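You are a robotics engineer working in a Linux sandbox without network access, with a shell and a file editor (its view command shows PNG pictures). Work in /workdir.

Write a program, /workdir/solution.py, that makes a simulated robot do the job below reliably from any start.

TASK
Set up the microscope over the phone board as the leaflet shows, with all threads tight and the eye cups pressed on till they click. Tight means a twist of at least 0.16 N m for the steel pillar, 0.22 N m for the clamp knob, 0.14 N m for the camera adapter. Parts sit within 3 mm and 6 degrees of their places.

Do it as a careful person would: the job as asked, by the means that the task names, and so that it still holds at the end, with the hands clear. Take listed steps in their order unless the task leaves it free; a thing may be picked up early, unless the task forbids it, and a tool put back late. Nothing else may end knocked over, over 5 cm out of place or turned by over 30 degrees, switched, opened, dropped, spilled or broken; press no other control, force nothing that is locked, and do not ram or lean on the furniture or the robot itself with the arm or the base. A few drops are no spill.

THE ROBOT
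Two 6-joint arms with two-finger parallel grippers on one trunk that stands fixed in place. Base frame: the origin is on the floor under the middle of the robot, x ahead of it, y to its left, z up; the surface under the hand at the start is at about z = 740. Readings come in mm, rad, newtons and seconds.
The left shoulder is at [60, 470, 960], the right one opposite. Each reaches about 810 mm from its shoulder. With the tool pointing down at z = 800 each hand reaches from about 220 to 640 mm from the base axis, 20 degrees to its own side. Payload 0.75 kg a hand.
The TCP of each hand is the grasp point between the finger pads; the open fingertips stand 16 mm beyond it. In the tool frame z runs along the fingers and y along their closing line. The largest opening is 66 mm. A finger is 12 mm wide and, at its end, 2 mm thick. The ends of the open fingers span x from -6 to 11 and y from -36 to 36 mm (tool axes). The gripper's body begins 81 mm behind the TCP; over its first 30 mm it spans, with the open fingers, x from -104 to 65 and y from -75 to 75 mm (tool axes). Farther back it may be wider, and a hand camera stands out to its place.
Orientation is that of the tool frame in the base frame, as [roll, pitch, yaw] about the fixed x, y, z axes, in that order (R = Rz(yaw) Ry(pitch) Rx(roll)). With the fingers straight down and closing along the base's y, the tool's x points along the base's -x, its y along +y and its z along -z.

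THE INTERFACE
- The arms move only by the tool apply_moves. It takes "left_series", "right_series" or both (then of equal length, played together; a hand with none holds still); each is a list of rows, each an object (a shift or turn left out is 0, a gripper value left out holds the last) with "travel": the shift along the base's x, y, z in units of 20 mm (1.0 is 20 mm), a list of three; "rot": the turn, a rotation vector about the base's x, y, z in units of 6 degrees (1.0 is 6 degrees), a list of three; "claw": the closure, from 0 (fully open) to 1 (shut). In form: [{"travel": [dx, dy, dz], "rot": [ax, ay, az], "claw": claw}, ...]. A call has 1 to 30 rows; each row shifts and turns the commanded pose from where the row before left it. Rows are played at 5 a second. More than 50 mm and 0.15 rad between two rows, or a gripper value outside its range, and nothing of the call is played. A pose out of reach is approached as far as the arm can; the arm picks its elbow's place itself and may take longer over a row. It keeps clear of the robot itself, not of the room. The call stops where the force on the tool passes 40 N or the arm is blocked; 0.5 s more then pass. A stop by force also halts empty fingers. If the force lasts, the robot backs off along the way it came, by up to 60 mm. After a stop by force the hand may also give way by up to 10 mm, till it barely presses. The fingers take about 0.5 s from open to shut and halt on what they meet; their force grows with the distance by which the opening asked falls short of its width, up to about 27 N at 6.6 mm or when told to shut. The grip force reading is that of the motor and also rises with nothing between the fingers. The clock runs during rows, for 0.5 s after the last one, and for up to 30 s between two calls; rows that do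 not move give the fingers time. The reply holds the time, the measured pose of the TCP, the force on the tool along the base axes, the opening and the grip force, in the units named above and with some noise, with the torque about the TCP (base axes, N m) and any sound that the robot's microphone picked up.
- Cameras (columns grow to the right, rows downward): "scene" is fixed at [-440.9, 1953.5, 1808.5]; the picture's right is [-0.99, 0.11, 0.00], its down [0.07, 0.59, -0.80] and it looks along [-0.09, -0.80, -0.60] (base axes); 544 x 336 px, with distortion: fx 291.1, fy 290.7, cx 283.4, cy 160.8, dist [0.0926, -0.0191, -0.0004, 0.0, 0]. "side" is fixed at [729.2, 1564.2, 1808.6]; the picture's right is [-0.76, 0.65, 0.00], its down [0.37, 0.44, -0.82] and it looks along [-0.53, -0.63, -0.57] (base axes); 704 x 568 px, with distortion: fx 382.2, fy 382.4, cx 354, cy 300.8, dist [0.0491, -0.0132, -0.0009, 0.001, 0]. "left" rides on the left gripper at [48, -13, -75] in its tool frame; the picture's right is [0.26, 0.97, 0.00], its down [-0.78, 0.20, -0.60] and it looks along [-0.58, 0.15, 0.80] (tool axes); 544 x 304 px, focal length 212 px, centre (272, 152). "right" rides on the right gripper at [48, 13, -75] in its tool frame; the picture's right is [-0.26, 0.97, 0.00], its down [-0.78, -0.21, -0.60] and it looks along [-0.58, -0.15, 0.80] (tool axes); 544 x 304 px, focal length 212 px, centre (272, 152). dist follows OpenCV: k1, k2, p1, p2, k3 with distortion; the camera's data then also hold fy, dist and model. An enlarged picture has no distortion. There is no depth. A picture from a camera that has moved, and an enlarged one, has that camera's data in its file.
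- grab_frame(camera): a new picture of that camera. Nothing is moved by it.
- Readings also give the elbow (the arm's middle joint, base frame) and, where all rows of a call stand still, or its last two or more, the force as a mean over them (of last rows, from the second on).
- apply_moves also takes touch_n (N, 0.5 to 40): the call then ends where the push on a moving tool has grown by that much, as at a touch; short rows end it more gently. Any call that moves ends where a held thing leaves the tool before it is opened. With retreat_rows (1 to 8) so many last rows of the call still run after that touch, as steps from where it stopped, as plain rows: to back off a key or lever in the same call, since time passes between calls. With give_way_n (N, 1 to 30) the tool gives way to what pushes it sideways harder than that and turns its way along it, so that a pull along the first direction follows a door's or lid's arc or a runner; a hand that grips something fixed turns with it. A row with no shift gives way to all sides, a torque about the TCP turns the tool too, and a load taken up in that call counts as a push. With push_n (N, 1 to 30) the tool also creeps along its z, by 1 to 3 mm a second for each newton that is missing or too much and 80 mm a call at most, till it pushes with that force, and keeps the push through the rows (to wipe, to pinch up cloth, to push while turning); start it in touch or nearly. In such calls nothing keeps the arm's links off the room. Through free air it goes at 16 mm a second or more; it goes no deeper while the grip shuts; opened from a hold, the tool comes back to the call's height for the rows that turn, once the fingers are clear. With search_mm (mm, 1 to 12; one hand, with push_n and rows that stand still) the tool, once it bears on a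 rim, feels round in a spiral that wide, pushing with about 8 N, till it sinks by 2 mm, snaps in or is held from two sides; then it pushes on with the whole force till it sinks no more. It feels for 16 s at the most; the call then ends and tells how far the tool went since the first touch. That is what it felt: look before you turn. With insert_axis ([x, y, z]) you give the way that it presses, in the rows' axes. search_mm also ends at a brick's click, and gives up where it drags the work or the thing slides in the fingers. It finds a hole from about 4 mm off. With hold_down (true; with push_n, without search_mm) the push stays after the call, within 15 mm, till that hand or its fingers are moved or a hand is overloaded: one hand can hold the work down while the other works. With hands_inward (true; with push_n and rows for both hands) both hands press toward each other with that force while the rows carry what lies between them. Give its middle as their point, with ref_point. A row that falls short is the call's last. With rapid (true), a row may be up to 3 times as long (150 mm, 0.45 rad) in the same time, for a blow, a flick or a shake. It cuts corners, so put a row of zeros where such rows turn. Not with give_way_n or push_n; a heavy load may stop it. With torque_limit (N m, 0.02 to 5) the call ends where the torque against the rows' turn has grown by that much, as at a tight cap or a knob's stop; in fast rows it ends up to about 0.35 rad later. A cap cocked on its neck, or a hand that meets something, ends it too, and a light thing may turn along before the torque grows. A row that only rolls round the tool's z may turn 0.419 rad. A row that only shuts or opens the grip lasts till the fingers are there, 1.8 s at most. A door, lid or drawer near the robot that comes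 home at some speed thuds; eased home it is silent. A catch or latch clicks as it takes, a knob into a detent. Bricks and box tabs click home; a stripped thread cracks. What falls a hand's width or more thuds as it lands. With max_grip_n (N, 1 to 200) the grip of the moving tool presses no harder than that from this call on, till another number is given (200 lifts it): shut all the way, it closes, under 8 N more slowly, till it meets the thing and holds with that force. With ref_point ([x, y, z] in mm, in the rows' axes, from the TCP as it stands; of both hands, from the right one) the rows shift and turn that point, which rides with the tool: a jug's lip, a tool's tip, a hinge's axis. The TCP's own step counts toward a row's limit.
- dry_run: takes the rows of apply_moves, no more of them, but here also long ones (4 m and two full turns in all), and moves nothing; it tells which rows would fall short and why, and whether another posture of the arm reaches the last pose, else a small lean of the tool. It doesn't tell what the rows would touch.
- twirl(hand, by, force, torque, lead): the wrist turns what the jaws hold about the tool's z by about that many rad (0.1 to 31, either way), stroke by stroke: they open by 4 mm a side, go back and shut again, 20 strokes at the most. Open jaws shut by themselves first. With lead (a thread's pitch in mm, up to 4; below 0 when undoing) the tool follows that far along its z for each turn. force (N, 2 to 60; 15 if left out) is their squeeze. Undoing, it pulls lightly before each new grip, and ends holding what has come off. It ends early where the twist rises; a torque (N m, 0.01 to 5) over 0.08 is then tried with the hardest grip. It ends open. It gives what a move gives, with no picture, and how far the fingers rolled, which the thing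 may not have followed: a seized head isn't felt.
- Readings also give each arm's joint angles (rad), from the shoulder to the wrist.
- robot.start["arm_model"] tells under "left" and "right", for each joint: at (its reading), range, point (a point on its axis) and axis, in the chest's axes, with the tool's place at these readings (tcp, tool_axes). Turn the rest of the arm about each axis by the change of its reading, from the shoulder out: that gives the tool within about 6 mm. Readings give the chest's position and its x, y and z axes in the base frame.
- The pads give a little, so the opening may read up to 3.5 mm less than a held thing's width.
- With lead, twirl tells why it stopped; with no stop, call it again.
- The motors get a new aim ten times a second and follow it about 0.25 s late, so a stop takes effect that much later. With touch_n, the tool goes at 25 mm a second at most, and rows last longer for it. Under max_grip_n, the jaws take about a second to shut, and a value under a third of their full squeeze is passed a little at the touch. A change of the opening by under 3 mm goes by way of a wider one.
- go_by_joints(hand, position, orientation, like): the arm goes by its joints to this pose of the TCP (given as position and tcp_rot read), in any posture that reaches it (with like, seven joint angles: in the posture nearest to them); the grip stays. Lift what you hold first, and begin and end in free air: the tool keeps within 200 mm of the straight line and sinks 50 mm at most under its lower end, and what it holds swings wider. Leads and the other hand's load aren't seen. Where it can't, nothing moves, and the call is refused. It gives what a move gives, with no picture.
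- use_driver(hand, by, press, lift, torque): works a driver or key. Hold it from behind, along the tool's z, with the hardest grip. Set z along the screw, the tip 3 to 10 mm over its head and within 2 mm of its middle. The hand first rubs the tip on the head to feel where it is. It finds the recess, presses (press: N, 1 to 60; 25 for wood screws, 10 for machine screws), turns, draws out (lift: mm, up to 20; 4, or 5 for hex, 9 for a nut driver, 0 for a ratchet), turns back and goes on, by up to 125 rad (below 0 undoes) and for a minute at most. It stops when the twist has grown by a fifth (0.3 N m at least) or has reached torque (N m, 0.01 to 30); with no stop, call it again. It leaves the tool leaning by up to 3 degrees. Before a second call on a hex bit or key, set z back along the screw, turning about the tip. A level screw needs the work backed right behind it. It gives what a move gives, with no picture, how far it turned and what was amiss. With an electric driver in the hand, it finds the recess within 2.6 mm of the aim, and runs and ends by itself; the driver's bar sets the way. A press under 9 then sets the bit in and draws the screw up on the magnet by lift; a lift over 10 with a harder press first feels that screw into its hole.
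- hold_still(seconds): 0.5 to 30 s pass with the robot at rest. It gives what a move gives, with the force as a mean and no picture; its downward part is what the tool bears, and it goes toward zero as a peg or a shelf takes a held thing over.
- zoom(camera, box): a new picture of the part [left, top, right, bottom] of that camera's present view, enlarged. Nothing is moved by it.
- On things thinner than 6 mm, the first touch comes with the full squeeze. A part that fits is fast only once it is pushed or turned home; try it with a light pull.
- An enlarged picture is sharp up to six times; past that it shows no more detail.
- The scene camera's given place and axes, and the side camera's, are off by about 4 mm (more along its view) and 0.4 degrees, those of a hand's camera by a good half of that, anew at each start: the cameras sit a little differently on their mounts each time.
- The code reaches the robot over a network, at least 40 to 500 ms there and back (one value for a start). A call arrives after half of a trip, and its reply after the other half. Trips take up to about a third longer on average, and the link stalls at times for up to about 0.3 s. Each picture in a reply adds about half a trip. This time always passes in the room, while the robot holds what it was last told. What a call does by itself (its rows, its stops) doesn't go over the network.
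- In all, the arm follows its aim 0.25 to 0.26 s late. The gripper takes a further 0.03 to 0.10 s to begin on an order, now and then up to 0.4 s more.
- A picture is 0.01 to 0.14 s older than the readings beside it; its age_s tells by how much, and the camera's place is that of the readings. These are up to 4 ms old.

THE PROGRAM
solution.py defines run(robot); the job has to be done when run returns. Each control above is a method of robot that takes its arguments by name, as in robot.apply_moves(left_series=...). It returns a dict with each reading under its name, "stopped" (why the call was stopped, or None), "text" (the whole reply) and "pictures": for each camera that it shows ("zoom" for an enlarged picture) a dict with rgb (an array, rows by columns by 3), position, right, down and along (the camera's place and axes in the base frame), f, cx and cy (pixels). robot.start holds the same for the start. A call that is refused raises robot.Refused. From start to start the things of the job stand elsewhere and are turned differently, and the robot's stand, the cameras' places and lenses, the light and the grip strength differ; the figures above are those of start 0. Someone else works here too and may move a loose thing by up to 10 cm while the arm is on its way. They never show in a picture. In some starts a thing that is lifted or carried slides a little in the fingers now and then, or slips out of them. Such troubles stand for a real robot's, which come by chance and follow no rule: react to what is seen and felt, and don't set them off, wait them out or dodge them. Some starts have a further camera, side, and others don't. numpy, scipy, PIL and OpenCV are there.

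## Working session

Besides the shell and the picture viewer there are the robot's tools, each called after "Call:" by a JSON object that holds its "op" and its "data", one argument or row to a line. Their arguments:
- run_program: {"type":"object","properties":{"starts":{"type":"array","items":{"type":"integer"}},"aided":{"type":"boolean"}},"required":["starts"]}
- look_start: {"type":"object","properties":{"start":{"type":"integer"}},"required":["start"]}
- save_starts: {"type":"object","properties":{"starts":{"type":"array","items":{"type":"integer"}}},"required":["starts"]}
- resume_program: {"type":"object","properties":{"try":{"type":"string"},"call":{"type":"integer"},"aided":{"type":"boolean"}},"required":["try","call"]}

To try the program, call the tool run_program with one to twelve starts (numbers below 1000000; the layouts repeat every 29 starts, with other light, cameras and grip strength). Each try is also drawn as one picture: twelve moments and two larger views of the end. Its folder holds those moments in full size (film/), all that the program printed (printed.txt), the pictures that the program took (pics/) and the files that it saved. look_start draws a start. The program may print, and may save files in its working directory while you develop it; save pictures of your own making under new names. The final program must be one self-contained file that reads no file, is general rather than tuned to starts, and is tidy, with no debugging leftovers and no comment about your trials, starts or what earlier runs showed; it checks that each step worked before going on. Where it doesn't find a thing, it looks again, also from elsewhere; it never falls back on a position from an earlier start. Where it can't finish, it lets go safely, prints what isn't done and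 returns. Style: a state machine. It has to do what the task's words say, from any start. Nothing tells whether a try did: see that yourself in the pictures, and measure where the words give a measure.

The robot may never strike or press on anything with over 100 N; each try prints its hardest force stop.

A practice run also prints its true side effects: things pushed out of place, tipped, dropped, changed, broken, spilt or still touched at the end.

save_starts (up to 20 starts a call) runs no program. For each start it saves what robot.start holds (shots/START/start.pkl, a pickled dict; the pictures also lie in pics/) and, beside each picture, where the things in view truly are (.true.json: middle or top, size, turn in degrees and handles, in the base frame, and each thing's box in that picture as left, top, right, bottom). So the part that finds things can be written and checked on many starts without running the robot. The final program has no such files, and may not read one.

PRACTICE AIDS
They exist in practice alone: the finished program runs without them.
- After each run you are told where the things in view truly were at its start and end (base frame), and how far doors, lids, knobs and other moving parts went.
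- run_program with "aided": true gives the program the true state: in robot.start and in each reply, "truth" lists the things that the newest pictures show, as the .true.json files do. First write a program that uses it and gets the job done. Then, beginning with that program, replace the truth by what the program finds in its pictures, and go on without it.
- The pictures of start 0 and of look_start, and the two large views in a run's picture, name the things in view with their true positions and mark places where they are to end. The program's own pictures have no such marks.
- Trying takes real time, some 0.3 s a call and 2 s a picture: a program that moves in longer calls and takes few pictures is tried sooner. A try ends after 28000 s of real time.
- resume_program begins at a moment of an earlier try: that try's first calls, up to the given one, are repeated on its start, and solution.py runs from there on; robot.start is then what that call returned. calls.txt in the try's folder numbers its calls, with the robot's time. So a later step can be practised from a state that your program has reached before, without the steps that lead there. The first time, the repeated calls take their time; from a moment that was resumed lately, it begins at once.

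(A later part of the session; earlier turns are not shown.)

```bash
cd /workdir; cat src/10_geometry.py src/20_shape.py src/25_parts.py
```

```text
import functools
import itertools

import cv2
import numpy as np
from scipy.linalg import block_diag
from scipy.spatial import ConvexHull
from scipy.spatial.transform import Rotation

# --------------------------------------------------------------------------
# Poses (4 x 4, mm) and small pose changes (shift, rotation vector)
# --------------------------------------------------------------------------

DEG = np.pi / 180
EYE = np.eye(4)
UP = np.array([0.0, 0.0, 1.0])
TABLE = 740.0


def unit(v):
    v = np.asarray(v, float)
    return v / np.maximum(np.linalg.norm(v, axis=-1, keepdims=True), 1e-12)


def norm(v):
    return float(np.linalg.norm(v))


def wrap(angle):
    return (angle + np.pi) % (2 * np.pi) - np.pi


def rotation(vector):
    return cv2.Rodrigues(np.asarray(vector, float))[0]


def rotvec(R):
    return Rotation.from_matrix(R).as_rotvec()


def pose(R=None, p=(0, 0, 0)):
    T = np.eye(4)
    if R is not None:
        T[:3, :3] = R
    T[:3, 3] = p
    return T


def shift(x, y, z):
    return pose(p=(x, y, z))


def turn_x(a):
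    c, s = np.cos(a), np.sin(a)
    return np.array([[1, 0, 0, 0], [0, c, -s, 0], [0, s, c, 0], [0, 0, 0, 1.0]])


def turn_y(a):
    c, s = np.cos(a), np.sin(a)
    return np.array([[c, 0, s, 0], [0, 1, 0, 0], [-s, 0, c, 0], [0, 0, 0, 1.0]])


def turn_z(a):
    c, s = np.cos(a), np.sin(a)
    return np.array([[c, -s, 0, 0], [s, c, 0, 0], [0, 0, 1, 0], [0, 0, 0, 1.0]])


def inv(T):
    return pose(T[:3, :3].T, -T[:3, :3].T @ T[:3, 3])


def apply(T, points):
    return np.asarray(points, float) @ T[:3, :3].T + T[:3, 3]


def nudge(delta):
    return pose(rotation(delta[3:]), delta[:3])


def offset(A, B):
    """The small change that takes A to B, in A's own axes."""
    D = inv(A) @ B
    return np.r_[D[:3, 3], rotvec(D[:3, :3])]


def adjoint(T):
    """Carries a small change from T's own axes to its parent's."""
    R, (x, y, z) = T[:3, :3], T[:3, 3]
    cross = np.array([[0, -z, y], [z, 0, -x], [-y, x, 0]])
    return np.block([[R, cross @ R], [np.zeros((3, 3)), R]])


def between(A, B, t):
    return pose(rotation(t * rotvec(B[:3, :3] @ A[:3, :3].T)) @ A[:3, :3],
                A[:3, 3] + t * (B[:3, 3] - A[:3, 3]))


def angle_between(a, b):
    return float(np.arccos(np.clip(unit(a) @ unit(b), -1, 1)))


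def heading(T):
    return float(np.arctan2(T[1, 0], T[0, 0]))


def spread(across, along, tilt, spin):
    """Covariance of a pose: mm across and along its z, degrees of tilt and spin."""
    return np.diag(np.array([across, across, along, tilt * DEG, tilt * DEG, spin * DEG]) ** 2)


# --------------------------------------------------------------------------
# Shapes: edges for the camera fits, solids for hiding and collision tests,
# and coloured surface points for telling the parts apart
# --------------------------------------------------------------------------

SHARP, ROUNDED, AXIS, HOLLOW = range(4)
BLACK, WHITE, METAL, RED, YELLOW, CYAN, BLUE, GREEN, GREY = range(9)


class Solid:
    """A convex body given by its planes, or a tube round its frame's z."""

    def __init__(self, frame, planes=None, corners=None, tube=None, skin=0.25):
        self.to_local, self.planes, self.tube, self.skin = inv(frame), planes, tube, skin
        if tube:
            radius, _, low, high = tube
            corners = [(radius, 0, low), (-radius, 0, high)]
        corners = apply(frame, corners)
        self.middle = (corners.min(0) + corners.max(0)) / 2
        self.size = np.linalg.norm(corners - self.middle, axis=1).max()

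    def distance(self, points):
        p = apply(self.to_local, points)
        if self.planes is not None:
            d = p @ self.planes[:, :3].T - self.planes[:, 3]
            if len(self.planes) == 6:
                return np.linalg.norm(np.maximum(d, 0), axis=-1) + np.minimum(d.max(-1), 0)
            return d.max(-1)
        radius, bore, low, high = self.tube
        r = np.hypot(p[..., 0], p[..., 1])
        a = np.maximum(r - radius, bore - r) if bore else r - radius
        b = np.maximum(low - p[..., 2], p[..., 2] - high)
        return np.hypot(np.maximum(a, 0), np.maximum(b, 0)) + np.minimum(np.maximum(a, b), 0)

    def hides(self, eye, points, margin):
        """Which lines of sight pass through this solid grown by the margin."""
        grow = margin - self.skin
        o = apply(self.to_local, eye)
        d = apply(self.to_local, points) - o
        if self.planes is not None:
            planes = self.planes
        else:
            planes = np.array([[0, 0, 1, self.tube[3]], [0, 0, -1, -self.tube[2]]], float)
        rate = d @ planes[:, :3].T
        rate = np.where(np.abs(rate) < 1e-9, 1e-9, rate)
        t = (planes[:, 3] + grow - planes[:, :3] @ o) / rate
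        first = np.maximum(np.where(rate < 0, t, 0).max(1), 0)
        last = np.minimum(np.where(rate > 0, t, 1).min(1), 1 - max(grow, 0) * 2 / np.linalg.norm(d, axis=1))
        if self.tube is None:
            return first < last
        a = np.maximum(d[:, 0] ** 2 + d[:, 1] ** 2, 1e-9)
        mid = -(d[:, :2] @ o[:2]) / a
        miss = o[:2] @ o[:2] - a * mid ** 2
        half = np.sqrt(np.maximum((self.tube[0] + grow) ** 2 - miss, 0) / a)
        first, last = np.maximum(first, mid - half), np.minimum(last, mid + half)
        if not self.tube[1]:
            return first < last
        half = np.sqrt(np.maximum((self.tube[1] - grow) ** 2 - miss, 0) / a)
        return (first < last) & ((first < mid - half) | (last > mid + half))


class Shape:
    def __init__(self, step=1.5):
        self.step, self.solids, self._edges, self._skin = step, [], [], []

    def edge(self, frame, points, tangent, n1, n2, radius, kind, weight):
        points = np.atleast_2d(points)
        if weight:
            ones = np.ones((len(points), 1))
            vectors = [(v * ones) @ frame[:3, :3].T for v in (tangent, n1, n2)]
            self._edges.append(np.hstack([apply(frame, points), *vectors,
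                                          np.reshape(radius, (-1, 1)) * ones, kind * ones, weight * ones]))

    def paint(self, frame, points, normal, colour):
        points = np.atleast_2d(points)
        ones = np.ones((len(points), 1))
        self._skin.append(np.hstack([apply(frame, points), (normal * ones) @ frame[:3, :3].T, colour * ones]))

    def stations(self, length, step=None, inset=0.0):
        count = max(1, int(round(length / (step or self.step) + 0.237)))
        return (inset + (np.arange(count) + 0.5) / count * (1 - 2 * inset))[:, None]

    def circle(self, radius, step=None):
        count = 4 * max(2, int(round(radius * 1.57 / (step or self.step) + 0.237)))
        a = (np.arange(count) + 0.5) * 2 * np.pi / count
        return np.c_[np.cos(a), np.sin(a), 0 * a]

    def line(self, frame, a, b, n1, n2, radius=0.0, kind=SHARP, weight=1.0):
        a, b = np.asarray(a, float), np.asarray(b, float)
        self.edge(frame, a + (b - a) * self.stations(norm(b - a), inset=0.04), unit(b - a),
                  unit(n1), unit(n2), radius, kind, weight)

    def lathe(self, steps, frame=EYE, bore=0.0, floor=None, weight=1.0, foot=0.4, bore_colour=None):
        """A turned body from (radius, low, high, colour, low fillet, high fillet) steps."""
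        steps = [tuple(s) + (0.0,) * (6 - len(s)) for s in steps]
        for i, (r, low, high, colour, *fillets) in enumerate(steps):
            below = steps[i - 1][0] if i else 0.0
            above = steps[i + 1][0] if i + 1 < len(steps) else 0.0
            for z, sign, other, f in ((low, -1, below, fillets[0]), (high, 1, above, fillets[1])):
                out = self.circle(r)
                along = np.cross(UP, out)
                if other < r:
                    w = weight * (foot if i == 0 and sign < 0 else 1)
                    self.edge(frame, out * (r - f) + UP * (z - sign * f), along, out, sign * UP, f,
                              ROUNDED if f else SHARP, w)
                    inner = max(other, bore)
                    for t in self.stations(r - inner, 4.0):
                        ring = inner + t * (r - inner)
                        self.paint(frame, self.circle(ring[0], 4.0) * ring + UP * z, sign * UP, colour)
                elif other == r and sign > 0:
                    self.edge(frame, out * r + UP * z, along, out, out, 0, SHARP, weight)
                elif other > r and colour != steps[i + sign][3]:
                    self.edge(frame, out * r + UP * z, along, out, -sign * UP, 0, HOLLOW, weight * 0.5)
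            if high - low - sum(fillets) > 1.4:
                self.line(frame, UP * (low + fillets[0]), UP * (high - fillets[1]), UP, UP, r, AXIS, weight)
            out = self.circle(r, 4.0)
            for t in self.stations(high - low, 4.0):
                self.paint(frame, out * r + UP * (low + t * (high - low)), out, colour)
            skin = 0.25 + 0.3 * max(fillets)
            if bore and floor is not None and low < floor:
                self.solids.append(Solid(frame, tube=(r, 0, low, min(floor, high)), skin=skin))
                low = floor
            if low < high:
                self.solids.append(Solid(frame, tube=(r, bore, low, high), skin=skin))
        if bore:
            out = self.circle(bore)
            along = np.cross(UP, out)
            self.edge(frame, out * bore + UP * steps[-1][2], along, -out, UP, 0, SHARP, weight)
            if floor is None:
                self.edge(frame, out * bore + UP * steps[0][1], along, -out, -UP, 0, SHARP, weight * foot)
        return self

    def mark(self, frame, radius, z, colour=None, weight=1.0):
        """A round patch of another colour on a flat face."""
        out = self.circle(radius)
        self.edge(frame, out * radius + UP * z, np.cross(UP, out), UP, UP, 0, SHARP, weight)
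        if colour is not None:
            for rows in self._skin:
                local = apply(inv(frame), rows[:, :3])
                rows[(np.hypot(local[:, 0], local[:, 1]) < radius) & (abs(local[:, 2] - z) < 0.1), 6] = colour
        return self

    def box(self, low, high, colour, frame=EYE, corner=0.0, fillet=0.0, weight=1.0, foot=0.4, hidden=()):
        """A block whose upright edges are rounded by `corner`, the others by `fillet`."""
        low, high = np.array(low, float), np.array(high, float)
        middle, half = (low + high) / 2, (high - low) / 2
        frame = frame @ pose(p=middle)
        corner = max(corner, fillet)
        kind = ROUNDED if fillet else SHARP
        planes = [np.r_[s * np.eye(3)[k], half[k]] for k in range(3) for s in (1, -1)]
        for side in range(4):
            T = frame @ turn_z(side * np.pi / 2)
            a, b, c = half[side % 2], half[1 - side % 2], half[2]
            for sign, w in ((1, weight), (-1, weight * foot)):
                z = sign * (c - fillet)
                if side not in hidden:
                    self.line(T, (a - fillet, corner - b, z), (a - fillet, b - corner, z), (1, 0, 0), sign * UP,
                              fillet, kind, w)
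                if corner > 2.5:
                    out = self.circle(corner)
                    out = out[:len(out) // 4]
                    self.edge(T, out * (corner - fillet) + (a - corner, b - corner, z), np.cross(UP, out), out,
                              sign * UP, fillet, kind, w)
            if c - fillet > 1.6 and side not in hidden and (side + 1) % 4 not in hidden:
                self.line(T, (a - corner, b - corner, fillet - c), (a - corner, b - corner, c - fillet),
                          (1, 0, 0), (0, 1, 0), corner, ROUNDED if corner else SHARP, weight)
            if corner > 1:
                n = turn_z((side + 0.5) * np.pi / 2)[:3, 0]
                planes.append(np.r_[n, (a + b - 2 * corner) * 0.7071 + corner * 0.93])
        gap = max(4.0, half.max() / 10)
        for k, sign in itertools.product(range(3), (1, -1)):
            axes = [[sign * half[k]] if j == k else (self.stations(2 * half[j], gap)[:, 0] * 2 - 1) * half[j]
                    for j in range(3)]
            self.paint(frame, list(itertools.product(*axes)), sign * np.eye(3)[k], colour)
        self.solids.append(Solid(frame, np.array(planes), [-half, half], skin=0.25 + 0.3 * fillet))
        return self

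    def hull(self, corners, colour, frame=EYE, fillet=0.0, weight=0.0):
        """The convex body round some corners, grown by `fillet`."""
        corners = np.asarray(corners, float)
        equations = ConvexHull(corners).equations * (1, 1, 1, -1)
        planes = equations[np.sort(np.unique(equations.round(4) + 0.0, axis=0, return_index=True)[1])]
        touching = abs(planes[:, :3] @ corners.T - planes[:, 3:]) < 0.01
        for i, j in itertools.combinations(range(len(corners)), 2):
            faces = planes[touching[:, i] & touching[:, j], :3]
            if weight and len(faces) == 2:
                self.line(frame, corners[i], corners[j], *faces, fillet, ROUNDED if fillet else SHARP, weight)
        for plane, face in zip(planes, touching):
            middle = corners[face].mean(0)
            points = np.vstack([middle, (2 * corners[face] + middle) / 3, (corners[face] + 2 * middle) / 3])
            self.paint(frame, points + fillet * plane[:3], plane[:3], colour)
        planes = np.vstack([planes, planes[:1]]) if len(planes) == 6 else planes
        self.solids.append(Solid(frame, planes + (0, 0, 0, fillet), corners, skin=0.25 + 0.5 * fillet))
        self.solids[-1].size += 2 * fillet
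        return self

    def done(self):
        self.edges = np.vstack(self._edges) if self._edges else np.zeros((0, 15))
        skin = np.vstack(self._skin)
        lifted = skin[:, :3] + 0.4 * skin[:, 3:6]
        self.skin = skin[self.distance(lifted) > 0]
        self.low, self.high = skin[:, :3].min(0), skin[:, :3].max(0)
        self.middle = (self.low + self.high) / 2
        self.size = np.linalg.norm(skin[:, :3] - self.middle, axis=1).max() + 2
        return self

    def distance(self, points):
        return np.min([s.distance(points) for s in self.solids], axis=0)

    def hides(self, eye, points, margin=0.0):
        hidden = np.zeros(len(points), bool)
        rays = unit(points - eye)
        for s in self.solids:
            to = s.middle - eye
            near = ~hidden & (to @ to - (rays @ to) ** 2 < (s.size + margin) ** 2)
            if near.any():
                hidden[near] = s.hides(eye, points[near], margin)
        return hidden

    def outline(self, eye):
        """Points, tangents and weights of the edges that face an eye (all in the shape's axes),
        and the way that each leads out of the body's silhouette (zero on inner edges)."""
        axis = self.edges[self.edges[:, 13] == AXIS]
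        flipped = axis * np.r_[1, 1, 1, -1, -1, -1, np.ones(9)]
        rows = np.vstack([self.edges, flipped])
        p, t, n1, n2, radius, kind = rows[:, :3], rows[:, 3:6], rows[:, 6:9], rows[:, 9:12], rows[:, 12], rows[:, 13]
        view = p - eye
        flat = view - t * (view * t).sum(1, keepdims=True)
        reach = np.linalg.norm(flat, axis=1)
        side = unit(np.cross(t, flat))
        side *= np.where((kind != AXIS) & ((side * (n1 + n2)).sum(1) < 0), -1, 1)[:, None]
        sine = np.minimum(radius / np.maximum(reach, 1e-6), 0.99)[:, None]
        points = p + radius[:, None] * (side * np.sqrt(1 - sine ** 2) - unit(flat) * sine)
        view = unit(points - eye)
        f1, f2 = -(view * n1).sum(1), -(view * n2).sum(1)
        rim = (kind == AXIS) | ((f1 * f2 < 0) & (kind != HOLLOW))
        crease = (np.minimum(f1, f2) > 0.06) & ((kind == SHARP) | (kind == HOLLOW))
        keep = (rim | crease) & (reach > 0.25 * np.linalg.norm(p - eye, axis=1))
        return points[keep], t[keep], rows[keep, 14], (side * rim[:, None])[keep], np.flatnonzero(keep)


# --------------------------------------------------------------------------
# The kit. Each part's frame is at the foot of its axis, turned as the
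# leaflet shows it built in, with the operator toward -x.
# --------------------------------------------------------------------------

PLATE, STAGE_X, STUD_X, SOCKET_Y = 18.0, -15.0, 75.0, 66.0
RING_X, PORT_X = -90.0, 12.4
TUBES = [shift(-42.6, y, 119.4) @ turn_y(-35 * DEG) for y in (31.2, -31.2)]
LAMP_HEAD = shift(0, 0, 69.3) @ turn_y(125 * DEG)


def add_rims(shape, frame, x, y, width, height, length, colour, weight):
    for side in (frame, frame @ turn_z(np.pi)):
        shape.box((-x - width, y, 0), (x + width, y + width, height), colour, side, weight=weight, foot=1)
        for edge in (-x - width, x):
            shape.box((edge, y - length, 0), (edge + width, y, height), colour, side, weight=weight, foot=1,
                      hidden=(1,))


def add_socket(shape, frame, outer, inner, height, colour):
    shape.box((-outer, -outer, 0), (outer, outer, height), colour, frame, foot=1)
    shape.solids.pop()
    for side in range(4):
        T = frame @ turn_z(side * np.pi / 2)
        shape.hull(list(itertools.product((inner, outer), (-outer, outer), (0, height))), colour, T)


def base_shape():
    s = Shape(2.0).box((-107.5, -85, 0), (107.5, 85, PLATE), WHITE, corner=14, fillet=2, foot=0.2)
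    add_rims(s, shift(STAGE_X, 0, PLATE), 28.7, 44.8, 3.0, 3.0, 22.6, BLACK, 0.6)
    for y in (SOCKET_Y, -SOCKET_Y):
        add_socket(s, shift(STAGE_X, y, PLATE), 9.1, 5.2, 16.0, BLACK)
    return s.lathe([(5, PLATE, PLATE + 12.5, METAL, 0, 1)], shift(STUD_X, 0, 0), weight=0.5)


def mat_shape():
    s = Shape().box((-28, -44, 0), (28, 44, 8), CYAN, corner=3.8, fillet=0.6, foot=0.6)
    add_rims(s, shift(0, 0, 8), 13.6, 29.6, 2.0, 1.2, 13, CYAN, 0.15)
    return s


def board_shape():
    s = Shape(1.2).box((-13, -29, 0), (13, 29, 3.2), GREEN, corner=1.5, foot=0.8)
    s.box((-11, 3.1, 3.2), (11, 25.3, 4.6), METAL, foot=1)
    return s.box((-6, -14, 3.2), (6, -2, 4.2), BLACK, weight=0.6)


def lamp_shape():
    s = Shape(1.0).box((-5, -5, 0), (5, 5, 19.3), METAL, fillet=0.2, foot=1)
    s.lathe([(6.9, 19.3, 67, BLACK)], foot=1).lathe([(10, -8.7, 17.4, BLACK, 4.5, 0.5)], LAMP_HEAD, foot=1)
    return s.mark(LAMP_HEAD, 8.5, 17.4, WHITE)


def arm_shape():
    s = Shape().lathe([(18, 0, 40, WHITE)], bore=10.2).lathe([(33.1, 0, 18, WHITE)], shift(RING_X, 0, 0), bore=25.1)
    s.box((-56, -16, 0), (-13, 16, 38), WHITE, fillet=2, weight=0.6)
    s.box((-64, -12, 0), (-55, 12, 17.9), WHITE, weight=0)
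    for side in (1, -1):
        s.lathe([(15, 20, 34.7, BLACK, 1, 1)], shift(-37, 0, 20) @ turn_x(side * np.pi / 2), foot=1)
    return s


def head_shape():
    s = Shape().lathe([(24.8, 0, 44, BLACK, 2, 0), (29, 44, 52, WHITE)])
    s.hull([(x, side * y, z) for side in (1, -1) for x, y, z in (
        (26.5, 24, 55), (26.5, 24, 92.4), (-10, 24, 92.4), (-10, 24, 55), (-19.6, 14, 55), (-19.6, 14, 92.4))],
        WHITE, fillet=3.6, weight=0.3)
    s.lathe([(12.9, 96, 110, BLACK), (5.1, 110, 118.2, METAL, 0, 1)], shift(PORT_X, 0, 0))
    for tube in TUBES:
        s.lathe([(16, -59.5, -23.8, WHITE, 2, 0), (14.45, -23.8, 0, BLACK)], tube, bore=11.8, floor=-23)
    return s


def holder_shape():
    s = Shape(2.0).box((-20, -50, 0), (20, 50, 4), GREY, fillet=0.5)
    for y in (30, -30):
        add_socket(s, shift(0, y, 4), 9, 5.4, 14, GREY)
    return s


def leaflet_shape():
    return Shape(6.0).box((0, -210, 0), (4, 210, 297), WHITE, turn_y(20 * DEG), foot=1)


SHAPES = {name: shape.done() for name, shape in {
    "base": base_shape(),
    "stage mat": mat_shape(),
    "phone board": board_shape(),
    "spot lamp": lamp_shape(),
    "steel pillar": Shape().lathe([(20, 0, 8, METAL), (14, 8, 95.3, METAL), (9.95, 95.3, 158, METAL, 0, 1),
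                                   (3.8, 158, 173, METAL, 0, 1)]),
    "red collar": Shape(1.2).lathe([(18, 0, 25, RED)], bore=10.3),
    "focus arm": arm_shape(),
    "brass washer": Shape(1.2).lathe([(16, 0, 5, YELLOW)], bore=4.4),
    "clamp knob": Shape(1.2).lathe([(9.8, 0, 10.2, BLACK), (19.8, 10.2, 22, BLACK, 1.3, 1.3)]),
    "microscope head": head_shape(),
    "camera adapter": Shape(1.2).lathe([(15, 0, 34, METAL)], bore=11.8, floor=14),
    "blue camera": Shape(1.2).lathe([(11.6, 0, 19, METAL, 2.5), (19, 19, 54, BLUE, 2, 2)]).mark(EYE, 14, 54, BLACK),
    "eyepiece": Shape(1.2).lathe([(11.6, 0, 21.5, METAL, 2.7), (15, 21.5, 35.7, BLACK, 1), (15, 35.7, 37.9, WHITE),
                                  (15, 37.9, 44, BLACK, 0, 0.5), (12.9, 44, 50, BLACK, 0, 1)]).mark(EYE, 9, 50),
    "eye cup": Shape(1.2).lathe([(16.55, 0, 9, BLACK), (18, 9, 16, BLACK)], bore=13.25),
    "board rest": Shape(2.0).box((-30, -40, 0), (30, 40, 5.2), WHITE, corner=6, fillet=0.7).box(
        (-7, -20, 5.2), (7, 20, 12), BLACK, weight=0.5),
    "lamp holder": holder_shape(),
    "leaflet": leaflet_shape(),
}.items()}


# --------------------------------------------------------------------------
# The gripper, in the tool frame
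# --------------------------------------------------------------------------

OPEN, TIP = 66.0, 16.0


def finger_shape(side):
    """The +y or -y finger when shut, from its cross-sections (z, x from, x to, y from, y to)."""
    s = Shape(1.0)
    for sections in (((16.5, -0.7, 8.7, 0.1, 1.0), (-42, -11, 21, 5.5, 20)),
                     ((-42, -11, 21, 5.5, 20), (-48, -12, 29, 6, 22), (-58, -13, 29.5, 7, 23), (-81, -15, 22, 8, 21))):
        s.hull([(x, side * y, z) for z, *spans in sections for x in spans[:2] for y in spans[2:]], BLACK)
    return s.done()


FINGERS = {side: finger_shape(side) for side in (1, -1)}


def finger_bodies(tool, opening):
    return [Body(shape, tool @ shift(0, side * opening / 2, 0), margin=1.0) for side, shape in FINGERS.items()]


def finger_balls():
    """Balls (x, y, z, radius) that fill the +y finger when shut."""
    balls = []
    for z in (14.5, 11, 7, 2, -4, -11, -19, -28, -39, -52, -68):
        back = min(TIP - z, 60)
        inner, outer = 0.1 * max(back - 25, 0), 2.6 + 0.47 * back
        low, high = min(-6, -0.7 - 0.2 * back), 9.5 + 0.22 * back + 6 * (z == -52)
        radius = (outer - inner) / 2
        count = max(2, int((high - low) / (1.6 * radius + 1)))
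        balls += [(x, inner + radius, z, radius) for x in np.linspace(low + 0.8 * radius, high - 0.8 * radius, count)]
    return np.array(balls)


FINGER_BALLS = finger_balls()
PALM_BALLS = np.array([(x, y, -96, 18) for x in (-10, 12) for y in np.linspace(-60, 60, 7)]
                      + [(0, 0, -125, 30), (0, 0, -160, 34), (-45, 0, -135, 22), (-80, 0, -122, 30)], float)
FOREARM_BALLS = np.array([(0, 0, z, 42) for z in np.linspace(0, 300, 7)])
```

```bash
cd /workdir; cat src/30_vision.py src/40_arm.py
```

```text
# --------------------------------------------------------------------------
# Pictures, and fitting shapes to their edges
# --------------------------------------------------------------------------

BINS = 8


class Picture:
    """One picture with its lens. `T` is the camera's pose (x right, y down, z along), and
    `blockers` are the bodies that ride with the camera, given in its axes."""

    def __init__(self, data, T, blockers=()):
        self.rgb, self.T, self.blockers = data["rgb"], T, list(blockers)
        self.f, self.centre = float(data["f"]), np.array([data["cx"], data["cy"]], float) - 0.5
        self.height, self.width = self.rgb.shape[:2]
        self._fields = {}

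    def relief(self):
        """The picture's slopes along x and y, and the factor that gives them in units of its noise."""
        image = self.rgb.astype(np.float32)
        grey = image.mean(2, keepdims=True)
        gx, gy = self.slopes(cv2.GaussianBlur(grey + 1.5 * cv2.GaussianBlur(image - grey, (0, 0), 0.7), (0, 0), 0.9))
        boost = 60 / (cv2.GaussianBlur(grey, (0, 0), 1.5) + 22)
        noise = max(0.35, float(np.percentile(np.sqrt((gx[::3, ::3] ** 2).mean(2)) * boost[::3, ::3], 45)))
        return gx, gy, boost / noise, noise

    def forget(self):
        """Frees the memory that the edge fits took."""
        self._fields = {}
        self.__dict__.pop("relief", None)

    @staticmethod
    def slopes(image):
        return (cv2.Sobel(image, cv2.CV_32F, 1, 0, scale=0.125), cv2.Sobel(image, cv2.CV_32F, 0, 1, scale=0.125))

    def project(self, points):
        """Pixels of points given in the camera's axes."""
        return self.f * points[..., :2] / np.maximum(points[..., 2:], 1.0) + self.centre

    def pixels(self, points):
        """Pixels of points given in the base frame."""
        return self.project(apply(inv(self.T), points))

    def rays(self, step):
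        """Lines of sight (base axes) through the middles of cells of so many pixels."""
        v, u = np.mgrid[:self.height // step, :self.width // step]
        flat = ((np.stack([u, v], -1) + 0.5) * step - 0.5 - self.centre) / self.f
        return unit(np.concatenate([flat, np.ones(u.shape + (1,))], -1)) @ self.T[:3, :3].T

    def inside(self, pixels, border=2):
        return ((pixels > border) & (pixels < (self.width - 1 - border, self.height - 1 - border))).all(-1)

    def sample(self, image, pixels):
        flat = pixels.reshape(len(pixels), -1, 2).astype(np.float32)
        out = cv2.remap(image, flat[..., 0], flat[..., 1], cv2.INTER_LINEAR, borderMode=cv2.BORDER_REPLICATE)
        return out.reshape(pixels.shape[:-1] + (-1,))

    def field(self, scale):
        """For each edge direction, how near each pixel of the shrunk picture is to such an edge."""
        if scale not in self._fields:
            tone = np.log(self.rgb.astype(np.float32) + 22) * 60
            small = cv2.resize(tone, None, fx=1 / scale, fy=1 / scale, interpolation=cv2.INTER_AREA)
            gx, gy = self.slopes(cv2.GaussianBlur(1.5 * small - 0.5 * small.mean(2, keepdims=True), (0, 0), 0.8))
            xx, yy, xy = (gx * gx).mean(2), (gy * gy).mean(2), (gx * gy).mean(2)
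            angle = 0.5 * np.arctan2(2 * xy, xx - yy)
            power = np.sqrt(xx + yy)
            v, u = np.mgrid[:len(small), :small.shape[1]].astype(np.float32)
            ridge = np.ones(power.shape, bool)
            for sign in (1, -1):
                ridge &= power >= cv2.remap(power, u + sign * np.cos(angle), v + sign * np.sin(angle),
                                            cv2.INTER_LINEAR, borderMode=cv2.BORDER_REPLICATE)
            strength = ridge * power ** 2 / (power ** 2 + (4 * self.relief[3]) ** 2)
            planes = []
            for k in range(BINS):
                plane = (strength * np.cos(angle - k * np.pi / BINS) ** 12).astype(np.float32)
                near = np.minimum(cv2.GaussianBlur(plane, (0, 0), 1.3) * 3.3, 1)
                planes.append(near - 0.6 * cv2.GaussianBlur(near, (0, 0), 5))
            self._fields[scale] = np.array(planes)
        return self._fields[scale]

    def crossings(self, pixels, normals, reach):
        """The edges met along each normal: their distances and how clear they are."""
        s = np.arange(-reach - 1, reach + 2, dtype=float)
        tangents = normals[:, ::-1] * (1, -1)
        grid = (pixels[:, None, None] + s[:, None, None] * normals[:, None, None]
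                + np.arange(-3, 4, 1.5)[:, None] * tangents[:, None, None])
        gx, gy = (self.sample(slope, grid).mean(2) for slope in self.relief[:2])
        nx, ny = normals[:, 0, None, None], normals[:, 1, None, None]
        across = np.sqrt(((gx * nx + gy * ny) ** 2).mean(2))
        along = ((gx * ny - gy * nx) ** 2).mean(2)[:, 1:-1]
        a, b, c = across[:, :-2], across[:, 1:-1], across[:, 2:]
        peak = (b >= a) & (b > c) & self.inside(grid[:, 1:-1, 2], 1)
        place = s[1:-1] + np.clip(0.5 * (c - a) / np.maximum(2 * b - a - c, 1e-6), -0.5, 0.5)
        power = b * self.sample(self.relief[2], grid[:, 1:-1, 2])[..., 0]
        clear = peak * power ** 3 / (power ** 3 + 2.6 ** 3) * (b ** 2 / (b ** 2 + 4 * along + 1e-9)) ** 2
        clear *= 0.6 + 0.4 * power / (power + 12)
        best = np.argsort(-clear, axis=1)[:, :5]
        return np.take_along_axis(place, best, 1), np.take_along_axis(clear, best, 1)

    def in_sight(self, points, bodies, own):
        """Which points (base frame) no body hides from the camera."""
        eye = self.T[:3, 3]
        free = np.ones(len(points), bool)
        rays = unit(points - eye)
        for body in list(bodies) + [Body(b.shape, self.T @ b.T, b.margin) for b in self.blockers]:
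            to = apply(body.T, body.shape.middle) - eye
            near = free & (to @ to - np.maximum(rays @ to, 0) ** 2 < (body.shape.size + 3) ** 2)
            if near.any():
                back = inv(body.T)
                margin = 0.0 if body is own else body.margin
                free[near] = ~body.shape.hides(apply(back, eye), apply(back, points[near]), margin)
        return free

    def outline(self, body, bodies):
        """The body's visible edge points: camera-frame points, pixels, normals, weights."""
        T = inv(self.T) @ body.T
        p, t, w, out, index = body.shape.outline(inv(T)[:3, 3])
        x = apply(T, p)
        pixels = self.project(x)
        keep = (x[:, 2] > 15) & self.inside(pixels, 4)
        keep[keep] = self.in_sight(apply(body.T, p[keep]), bodies, body)
        x, pixels = x[keep], pixels[keep]
        along = self.project(x + t[keep] @ T[:3, :3].T) - pixels
        length = np.linalg.norm(along, axis=1)
        w = w[keep] * np.minimum(length * body.shape.step / 6, 1)
        return x, pixels, unit(along[:, ::-1] * (1, -1)), w, index[keep]


class Body:
    """A shape at a pose."""

    def __init__(self, shape, T, margin=0.0):
        self.shape, self.T, self.margin = shape, T, margin


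class Unknown:
    """A pose that a fit may change, with the bodies and cameras that ride on it."""

    def __init__(self, T, cov, riders):
        self.T, self.start, self.info = T, T, np.linalg.inv(cov)
        self.cov, self.riders = cov, [(r, inv(T) @ r.T) for r in riders]

    def place(self, T):
        self.T = T
        for rider, mount in self.riders:
            rider.T = T @ mount

    def carries(self, thing):
        return any(thing is rider for rider, _ in self.riders)


class Fit:
    """Moves the unknown poses till the bodies' edges lie on the pictures' edges."""

    def __init__(self, pictures, bodies, unknowns, others=()):
        self.pictures, self.bodies, self.unknowns = pictures, bodies, unknowns
        self.solids = list(bodies) + [b for b in others if not any(b is a for a in bodies)]
        self.support = {}

    def traces(self, only=None):
        """For each body in each picture: its edge points and how their pixels follow the unknowns."""
        for picture, body in itertools.product(self.pictures, self.bodies):
            signs = [u.carries(body) - u.carries(picture) for u in self.unknowns]
            if not any(signs) or (only is not None and not signs[only]):
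                continue
            x, pixels, normals, weights, index = picture.outline(body, self.solids)
            if len(x) < 3:
                continue
            lens = np.zeros((len(x), 2, 3))
            lens[:, 0, 0] = lens[:, 1, 1] = picture.f / x[:, 2]
            lens[:, :, 2] = -picture.f * x[:, :2] / x[:, 2:] ** 2
            flow = np.zeros((len(x), 2, 6 * len(signs)))
            for k, (unknown, sign) in enumerate(zip(self.unknowns, signs)):
                if sign:
                    T = inv(picture.T) @ unknown.T
                    rows = lens @ T[:3, :3]
                    local = apply(inv(T), x)[:, None]
                    flow[:, :, 6 * k:6 * k + 6] = sign * np.concatenate([rows, np.cross(local, rows)], 2)
            yield picture, body, pixels, normals, weights, flow, index

    def search(self, k, keep=1):
        """Tries many poses within one unknown's spread and returns the best few that differ."""
        unknown, rng = self.unknowns[k], np.random.default_rng(0)
        traces = [(p, px, n, w, flow[:, :, 6 * k:6 * k + 6]) for p, _, px, n, w, flow, _ in self.traces(k)]
        if not traces:
            return [unknown.T]
        every = max(1, sum(len(t[1]) for t in traces) // 220)
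        traces = [(p, px[::every], n[::every], w[::every], flow[::every]) for p, px, n, w, flow in traces]
        root = np.linalg.cholesky(unknown.cov)
        across = np.vstack([np.einsum("nk,nkj->nj", n, flow) for _, _, n, _, flow in traces]) @ root
        _, gain, axes = np.linalg.svd(across / np.sqrt(len(across)), full_matrices=False)
        if gain[0] < 0.8:
            return [unknown.T]

        def score(z, scale):
            total = -0.012 * np.maximum((z ** 2).sum(1) - 6, 0) * sum(t[3].sum() for t in traces) / 6
            delta = (z @ axes @ root.T).astype(np.float32)
            for picture, pixels, normals, weights, flow in traces:
                field = picture.field(scale)
                moved = pixels[..., None].astype(np.float32) + flow.astype(np.float32) @ delta.T
                u, v = ((moved + 0.5) / scale).astype(int).transpose(1, 0, 2)
                bins = np.round(np.arctan2(normals[:, 1], normals[:, 0]) / np.pi * BINS).astype(int) % BINS
                there = (u >= 0) & (v >= 0) & (u < field.shape[2]) & (v < field.shape[1])
                total += weights @ (field[bins[:, None], v * there, u * there] * there)
            return total

        scale = next(s for s in (1, 2, 3, 4, 6) if s == 6 or np.prod(np.maximum(gain * 2.2 / s, 1)) < 2500)
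        z = rng.normal(size=(3000, len(gain))) * np.where(gain > 0.7 * scale, 1.25, 0.3)
        z[0] = 0
        while True:
            for size in (1.2, 0.6):
                z = self.distinct(z, score(z, scale), gain / scale, 8)
                step = np.minimum(size * scale / gain, 0.7)
                z = np.vstack([z, np.repeat(z, 70, 0) + rng.normal(size=(70 * len(z), len(gain))) * step])
            if scale == 1:
                break
            scale //= 2
        z = self.distinct(z, score(z, 1), gain / 1.5, keep)
        return [unknown.T @ nudge(root @ axes.T @ row) for row in z]

    @staticmethod
    def distinct(z, scores, gain, count):
        z, chosen = z[np.argsort(-scores)], []
        while len(z) and len(chosen) < count:
            chosen.append(z[0])
            z = z[np.linalg.norm((z - z[0]) * gain, axis=1) > 1.5]
        return np.array(chosen)

    def refine(self, widths=(3.0, 1.8, 1.1, 0.8)):
        """Gauss-Newton on softly chosen edges; returns the evidence for the result."""
        size = 6 * len(self.unknowns)
        prior = block_diag(*[u.info for u in self.unknowns])
        for width in widths:
            self.rows = []
            for picture, body, pixels, normals, weights, flow, index in self.traces():
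                places, clear = picture.crossings(pixels, normals, int(2.5 * width + 2))
                self.rows.append((picture, body, np.einsum("nk,nkj->nj", normals, flow), places, clear, weights,
                                  pixels, normals, index))
            self.support = {}
            if not self.rows:
                return -np.inf
            J, places, clear, weights = (np.concatenate([r[k] for r in self.rows]) for k in (2, 3, 4, 5))
            away = np.concatenate([offset(u.start, u.T) for u in self.unknowns])
            delta = np.zeros(size)
            for _ in range(5):
                gaps = places - (J @ delta)[:, None]
                match = clear * np.exp(-0.5 * (gaps / width) ** 2)
                found = match.sum(1)
                trust = weights * found / (found + 0.25) * 0.25 / width ** 2
                gap = (match * gaps).sum(1) / (found + 1e-9)
                seen = (J.T * trust) @ J
                delta += np.linalg.solve(seen + prior, J.T @ (trust * gap) - prior @ (away + delta))
            for k, unknown in enumerate(self.unknowns):
                unknown.place(unknown.T @ nudge(delta[6 * k:6 * k + 6]))
        self.cov, self.seen = np.linalg.inv(seen + prior), seen
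        hit = np.minimum((clear * np.exp(-0.5 * (gaps / 1.2) ** 2)).max(1) / 0.7, 1)
        ends = np.cumsum([len(r[5]) for r in self.rows])
        for row, hits in zip(self.rows, np.split(hit, ends[:-1])):
            got, total = self.support.get(id(row[1]), (0.0, 0.0))
            self.support[id(row[1])] = (got + hits @ row[5], total + row[5].sum())
        away = away + delta
        self.surprise = float(np.sqrt(away @ prior @ away))
        return float((hit - 0.3) @ weights) - 0.5 * self.surprise ** 2

    def run(self, tries=3):
        """Searches each unknown in turn, then refines all of them together."""
        best = -np.inf
        for k, unknown in enumerate(self.unknowns):
            before, results = [u.T for u in self.unknowns], []
            for T in self.search(k, tries):
                for u, old in zip(self.unknowns, before):
                    u.place(old)
                unknown.place(T)
                alone = Fit(self.pictures, self.bodies, [unknown], self.solids)
                results.append((alone.refine((2.5, 1.2)), unknown.T))
            unknown.place(max(results, key=lambda r: r[0])[1])
        return max(best, self.refine((1.8, 1.1, 0.8)))

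    def share(self, body):
        """The share of the body's expected edges that the pictures show."""
        got, total = self.support.get(id(body), (0.0, 0.0))
        return got / (total + 3)


# --------------------------------------------------------------------------
# One arm: kinematics, the errors of its readings, and joint-level moves
# --------------------------------------------------------------------------

UPPER_ARM, FOREARM, HAND = np.array([59.55, 0, 300.0]), 300.0, 199.74
LOWEST = np.array([-3.0, -1.7, 0.42, -2.95, 0.22, -2.98])
HIGHEST = np.array([3.0, 1.2, 2.75, 2.95, 1.95, 2.98])
FRICTION = np.array([4.7, 12.5, 6.0, 2.0, 2.5, 1.7]) / 1000
SOFTNESS = np.array([20.0, 3.3, 3.3, 18.0, 15.0, 60.0]) / 1000
JOINT_AXES = (2, 1, 1, 2, 1, 2)
LINKS = np.array([EYE, EYE, pose(p=UPPER_ARM), shift(0, 0, FOREARM), EYE, EYE, shift(0, 0, HAND)])
LEVERS = np.array([600.0, 600.0, 450.0, 150.0, 220.0, 90.0])
FRAME = np.array([544.0, 304.0])


class Trouble(Exception):
    """A step did not go as planned; it may be tried again."""


class Blocked(Trouble):
    """A move was stopped on its way."""


def link_frames(q):
    """Frames of the six joints and of the tool, seen from the shoulder (q may hold many postures)."""
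    steps = np.tile(LINKS, q.shape[:-1] + (1, 1, 1))
    cos, sin = np.cos(q), np.sin(q)
    for k, axis in enumerate(JOINT_AXES):
        i, j = (axis + 1) % 3, (axis + 2) % 3
        steps[..., k, i, i] = steps[..., k, j, j] = cos[..., k]
        steps[..., k, j, i], steps[..., k, i, j] = sin[..., k], -sin[..., k]
    return list(itertools.accumulate((steps[..., k, :, :] for k in range(7)), np.matmul))


def jacobian(q):
    frames = link_frames(q)
    axes = np.array([T[:3, k] for T, k in zip(frames, JOINT_AXES)])
    levers = frames[6][:3, 3] - np.array([T[:3, 3] for T in frames[:6]])
    return np.vstack([np.cross(axes, levers).T, axes.T])


def joint_solution(T):
    """Joints for one or many tool poses seen from the shoulder, with the wrist bent forward."""
    wrist = T[..., :3, 3] - HAND * T[..., :3, 2]
    x, y, z = wrist[..., 0], wrist[..., 1], wrist[..., 2]
    upper, lean = norm(UPPER_ARM), np.arctan2(UPPER_ARM[0], UPPER_ARM[2])
    elbow = np.arccos(np.clip((x * x + y * y + z * z - upper ** 2 - FOREARM ** 2) / (2 * upper * FOREARM), -1, 1))
    q = np.zeros(T.shape[:-2] + (6,))
    q[..., 0], q[..., 2] = np.arctan2(y, x), elbow + lean
    q[..., 1] = (np.arctan2(np.hypot(x, y), z) - lean
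                 - np.arctan2(FOREARM * np.sin(elbow), upper + FOREARM * np.cos(elbow)))
    M = np.swapaxes(link_frames(q)[2][..., :3, :3], -1, -2) @ T[..., :3, :3]
    q[..., 3] = np.arctan2(M[..., 1, 2], M[..., 0, 2])
    q[..., 4] = np.arccos(np.clip(M[..., 2, 2], -1, 1))
    q[..., 5] = np.arctan2(M[..., 2, 1], -M[..., 2, 0])
    return q


def leeway(q):
    """How far each posture is from the nearest joint limit or singular pose, in rad."""
    return np.minimum(q - LOWEST, HIGHEST - q).min(-1)


def sag(q):
    """How far the arm's own weight turns each joint beyond its aim."""
    upper = np.sin(q[1] + 0.196)
    fore, hand = np.sin(q[1] + q[2]), link_frames(q)[6][:3, 2] @ (np.cos(q[0]), np.sin(q[0]), 0)
    elbow = 0.0098 * fore + 0.0012 * hand
    return np.array([0, 0.017 * upper + elbow, elbow, 0, 0.002 * hand, 0])


class Arm:
    def __init__(self, rig, name, side):
        self.rig, self.name = rig, name
        self.shoulder = np.array([60.0, 470.0 * side, 960.0])
        self.signs = np.array([-side, 1, 1, -side, 1, -side])
        self.errors = np.zeros(15)
        self.read(rig.robot.start)
        self.given_mount = inv(self.read_tool) @ camera_pose(rig.robot.start["pictures"][name])
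        self.aim = self.goal = self.q
        self.drag, self.trim = np.zeros(6), np.zeros(6)
        self.claw, self.held = OPEN, None

    def read(self, reply):
        self.read_tool = pose(Rotation.from_euler("xyz", reply[self.name + "_tcp_rot"]).as_matrix(),
                              reply[self.name + "_position"])
        self.q = joint_solution(pose(p=-self.shoulder) @ self.read_tool)
        self.opening, self.grip = reply[self.name + "_grip_width"], reply[self.name + "_grip_force"]
        self.force = np.array(reply.get(self.name + "_mean force", reply[self.name + "_wrist_force"]))
        self.moment = np.array(reply[self.name + "_moment"])

    def tool(self, q=None, errors=None):
        """The tool's true pose at these joint readings."""
        errors = self.errors if errors is None else errors
        return pose(p=self.shoulder + errors[6:9]) @ link_frames((self.q if q is None else q) + errors[:6])[6]

    def mount(self, errors=None):
        return self.given_mount @ nudge((self.errors if errors is None else errors)[9:])

    def solve(self, T):
        """Joint readings at which the tool is truly at T."""
        return wrap(joint_solution(pose(p=-self.shoulder - self.errors[6:9]) @ T) - self.errors[:6])

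    def balls(self, postures, opening, load=None):
        """For each posture, balls (x, y, z, radius) that fill the hand, its load and the forearm."""
        frames = link_frames(postures + self.errors[:6])
        finger = FINGER_BALLS + (0, opening / 2, 0, 0)
        hand = [finger, finger * (1, -1, 1, 1), PALM_BALLS, np.r_[apply(self.given_mount, (0, 0, -10)), 17]]
        hand = np.vstack(hand + ([] if load is None else [load]))
        groups = [(frames[6], hand), (frames[2], FOREARM_BALLS)]
        middles = [b[:, :3] @ np.swapaxes(T[:, :3, :3], 1, 2) + T[:, None, :3, 3] for T, b in groups]
        radii = np.r_[hand[:, 3], FOREARM_BALLS[:, 3]]
        return np.concatenate(middles, 1) + self.shoulder + self.errors[6:9], radii

    def line(self, A, B, step=8.0):
        """Joints along the straight way from A to B, or None where there is no such way."""
        change = offset(A, B)
        count = int(max(norm(change[:3]) / step, norm(change[3:]) / 0.05)) + 2
        path = self.solve(np.array([between(A, B, t) for t in np.linspace(0, 1, count)]))
        return path if leeway(path).min() > -0.06 and abs(np.diff(path, axis=0)).max() < 0.5 else None

    @staticmethod
    def timed(path, speed):
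        """One posture for each row along the path, easing in and out (speed in mm/s)."""
        dense = np.vstack([path[0]] + [np.linspace(a, b, int(abs(b - a).max() / 0.04) + 2)[1:]
                                       for a, b in zip(path, path[1:])])
        tools = link_frames(dense)[6]
        turns = Rotation.from_matrix(tools[1:, :3, :3] @ np.swapaxes(tools[:-1, :3, :3], 1, 2)).magnitude()
        rows = np.max([np.linalg.norm(np.diff(tools[:, :3, 3], axis=0), axis=1) / min(speed / 5, 38),
                       turns / min(speed / 500, 0.115), abs(np.diff(dense, axis=0)).max(1) / 0.2], axis=0) + 1e-9
        marks = np.r_[0, np.cumsum(rows)]
        count = int(marks[-1] + 1) + (2 if marks[-1] > 1.5 else 0)
        pace = np.minimum(np.minimum(np.arange(count) + 1, count - np.arange(count)) * 0.34, 1)
        times = np.cumsum(pace) / pace.sum() * marks[-1]
        return list(np.array([np.interp(times, marks, column) for column in dense.T]).T)

    def follow(self, postures, opening=None, push=None, **options):
        """Plays one posture a row, aiming off by sag and friction, and by what a push (N) takes."""
        self.claw = self.claw if opening is None else opening
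        for first in range(0, len(postures), 30):
            rows, before = [], link_frames(self.aim)[6]
            for q in postures[first:first + 30]:
                self.drag = np.clip(self.drag + (q - self.goal) / 0.0015, -1, 1)
                self.goal = q
                self.aim = q - sag(q) + FRICTION * self.drag + self.trim
                if push is not None:
                    self.aim = self.aim + SOFTNESS * (jacobian(q)[:3].T @ push) / 1000
                after = link_frames(self.aim)[6]
                rows.append({"travel": ((after - before)[:3, 3] / 20).tolist(),
                             "rot": (rotvec(after[:3, :3] @ before[:3, :3].T) / (6 * DEG)).tolist(),
                             "claw": float(np.clip(1 - self.claw / OPEN, 0, 1))})
                before = after
            reply = self.rig.call("apply_moves", **{self.name + "_series": rows}, **options)
            if reply["stopped"] or any("reach" in key for key in reply):
                self.aim = self.goal = self.q
                raise Blocked(f"the {self.name} arm was stopped: {reply['stopped']}")

    def travel(self, corners, speed=190.0, **options):
        corners = [self.goal] + list(corners)
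        self.follow([q for pair in zip(corners, corners[1:]) for q in self.timed(pair, speed)], **options)

    def slide(self, T, speed=60.0, **options):
        path = self.line(self.tool(self.goal), T)
        if path is None:
            raise Trouble(f"the {self.name} arm cannot go straight on")
        self.follow(self.timed(path, speed), **options)

    def settle(self, T, miss, limit, tries=4):
        """Corrects the aim till miss(tool) is under the limit."""
        target = self.solve(T)
        for _ in range(tries):
            if miss(self.tool()) < limit:
                break
            self.trim = np.clip(self.trim + 0.6 * (self.goal - self.q), -0.05, 0.05)
            self.goal = self.q
            self.follow([target])
        return miss(self.tool())

    def jump(self, q):
        """Goes by the robot's own joint move, which also brings aim and command together."""
        T = pose(p=self.shoulder) @ link_frames(q)[6]
        self.rig.call("go_by_joints", hand=self.name, position=T[:3, 3].tolist(),
                      orientation=Rotation.from_matrix(T[:3, :3]).as_euler("xyz").tolist(),
                      like=np.insert(q * self.signs, 2, 0).tolist())
        self.aim, self.goal, self.trim, self.drag = q, self.q, np.zeros(6), np.zeros(6)

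    def snap(self, points=None, most=6.0):
        """A picture of this hand's camera, enlarged round the given points."""
        if points is None:
            data = self.rig.call("grab_frame", camera=self.name)["pictures"][self.name]
        else:
            local = apply(inv(self.tool() @ self.mount()), points)
            pixels = self.rig.lens * local[:, :2] / np.maximum(local[:, 2:], 10) + FRAME / 2
            low, high = np.clip(pixels.min(0), 0, FRAME), np.clip(pixels.max(0), 0, FRAME)
            half = FRAME / 2 * np.clip(((high - low) / FRAME).max(), 1 / most, 1)
            middle = np.clip((low + high) / 2, half, FRAME - half)
            data = self.rig.call("zoom", camera=self.name, box=np.r_[middle - half, middle + half].tolist())
            data = data["pictures"]["zoom"]
        q = joint_solution(pose(p=-self.shoulder) @ camera_pose(data) @ inv(self.given_mount))
        picture = Picture(data, self.tool(q) @ self.mount(), finger_bodies(inv(self.mount()), self.opening))
        picture.q, picture.tool = q, self.tool(q)
        return picture


def camera_pose(data):
    u, _, v = np.linalg.svd(np.array([data["right"], data["down"], data["along"]], float).T)
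    return pose(u @ v, data["position"])


class Rig:
    """The robot with its two arms and its latest readings."""

    def __init__(self, robot):
        self.robot, self.lens, self.sounds = robot, robot.start["pictures"]["right"]["f"], []
        self.right, self.left = Arm(self, "right", -1), Arm(self, "left", 1)
        self.arms = [self.right, self.left]

    def call(self, tool, **arguments):
        try:
            reply = getattr(self.robot, tool)(**arguments)
        except self.robot.Refused as reason:
            raise Trouble(f"{tool} was refused: {reason}") from None
        for arm in self.arms:
            if arm.name + "_position" in reply:
                arm.read(reply)
        self.sounds += [str(value) for key, value in reply.items() if "sound" in key or "heard" in key]
        return reply
```

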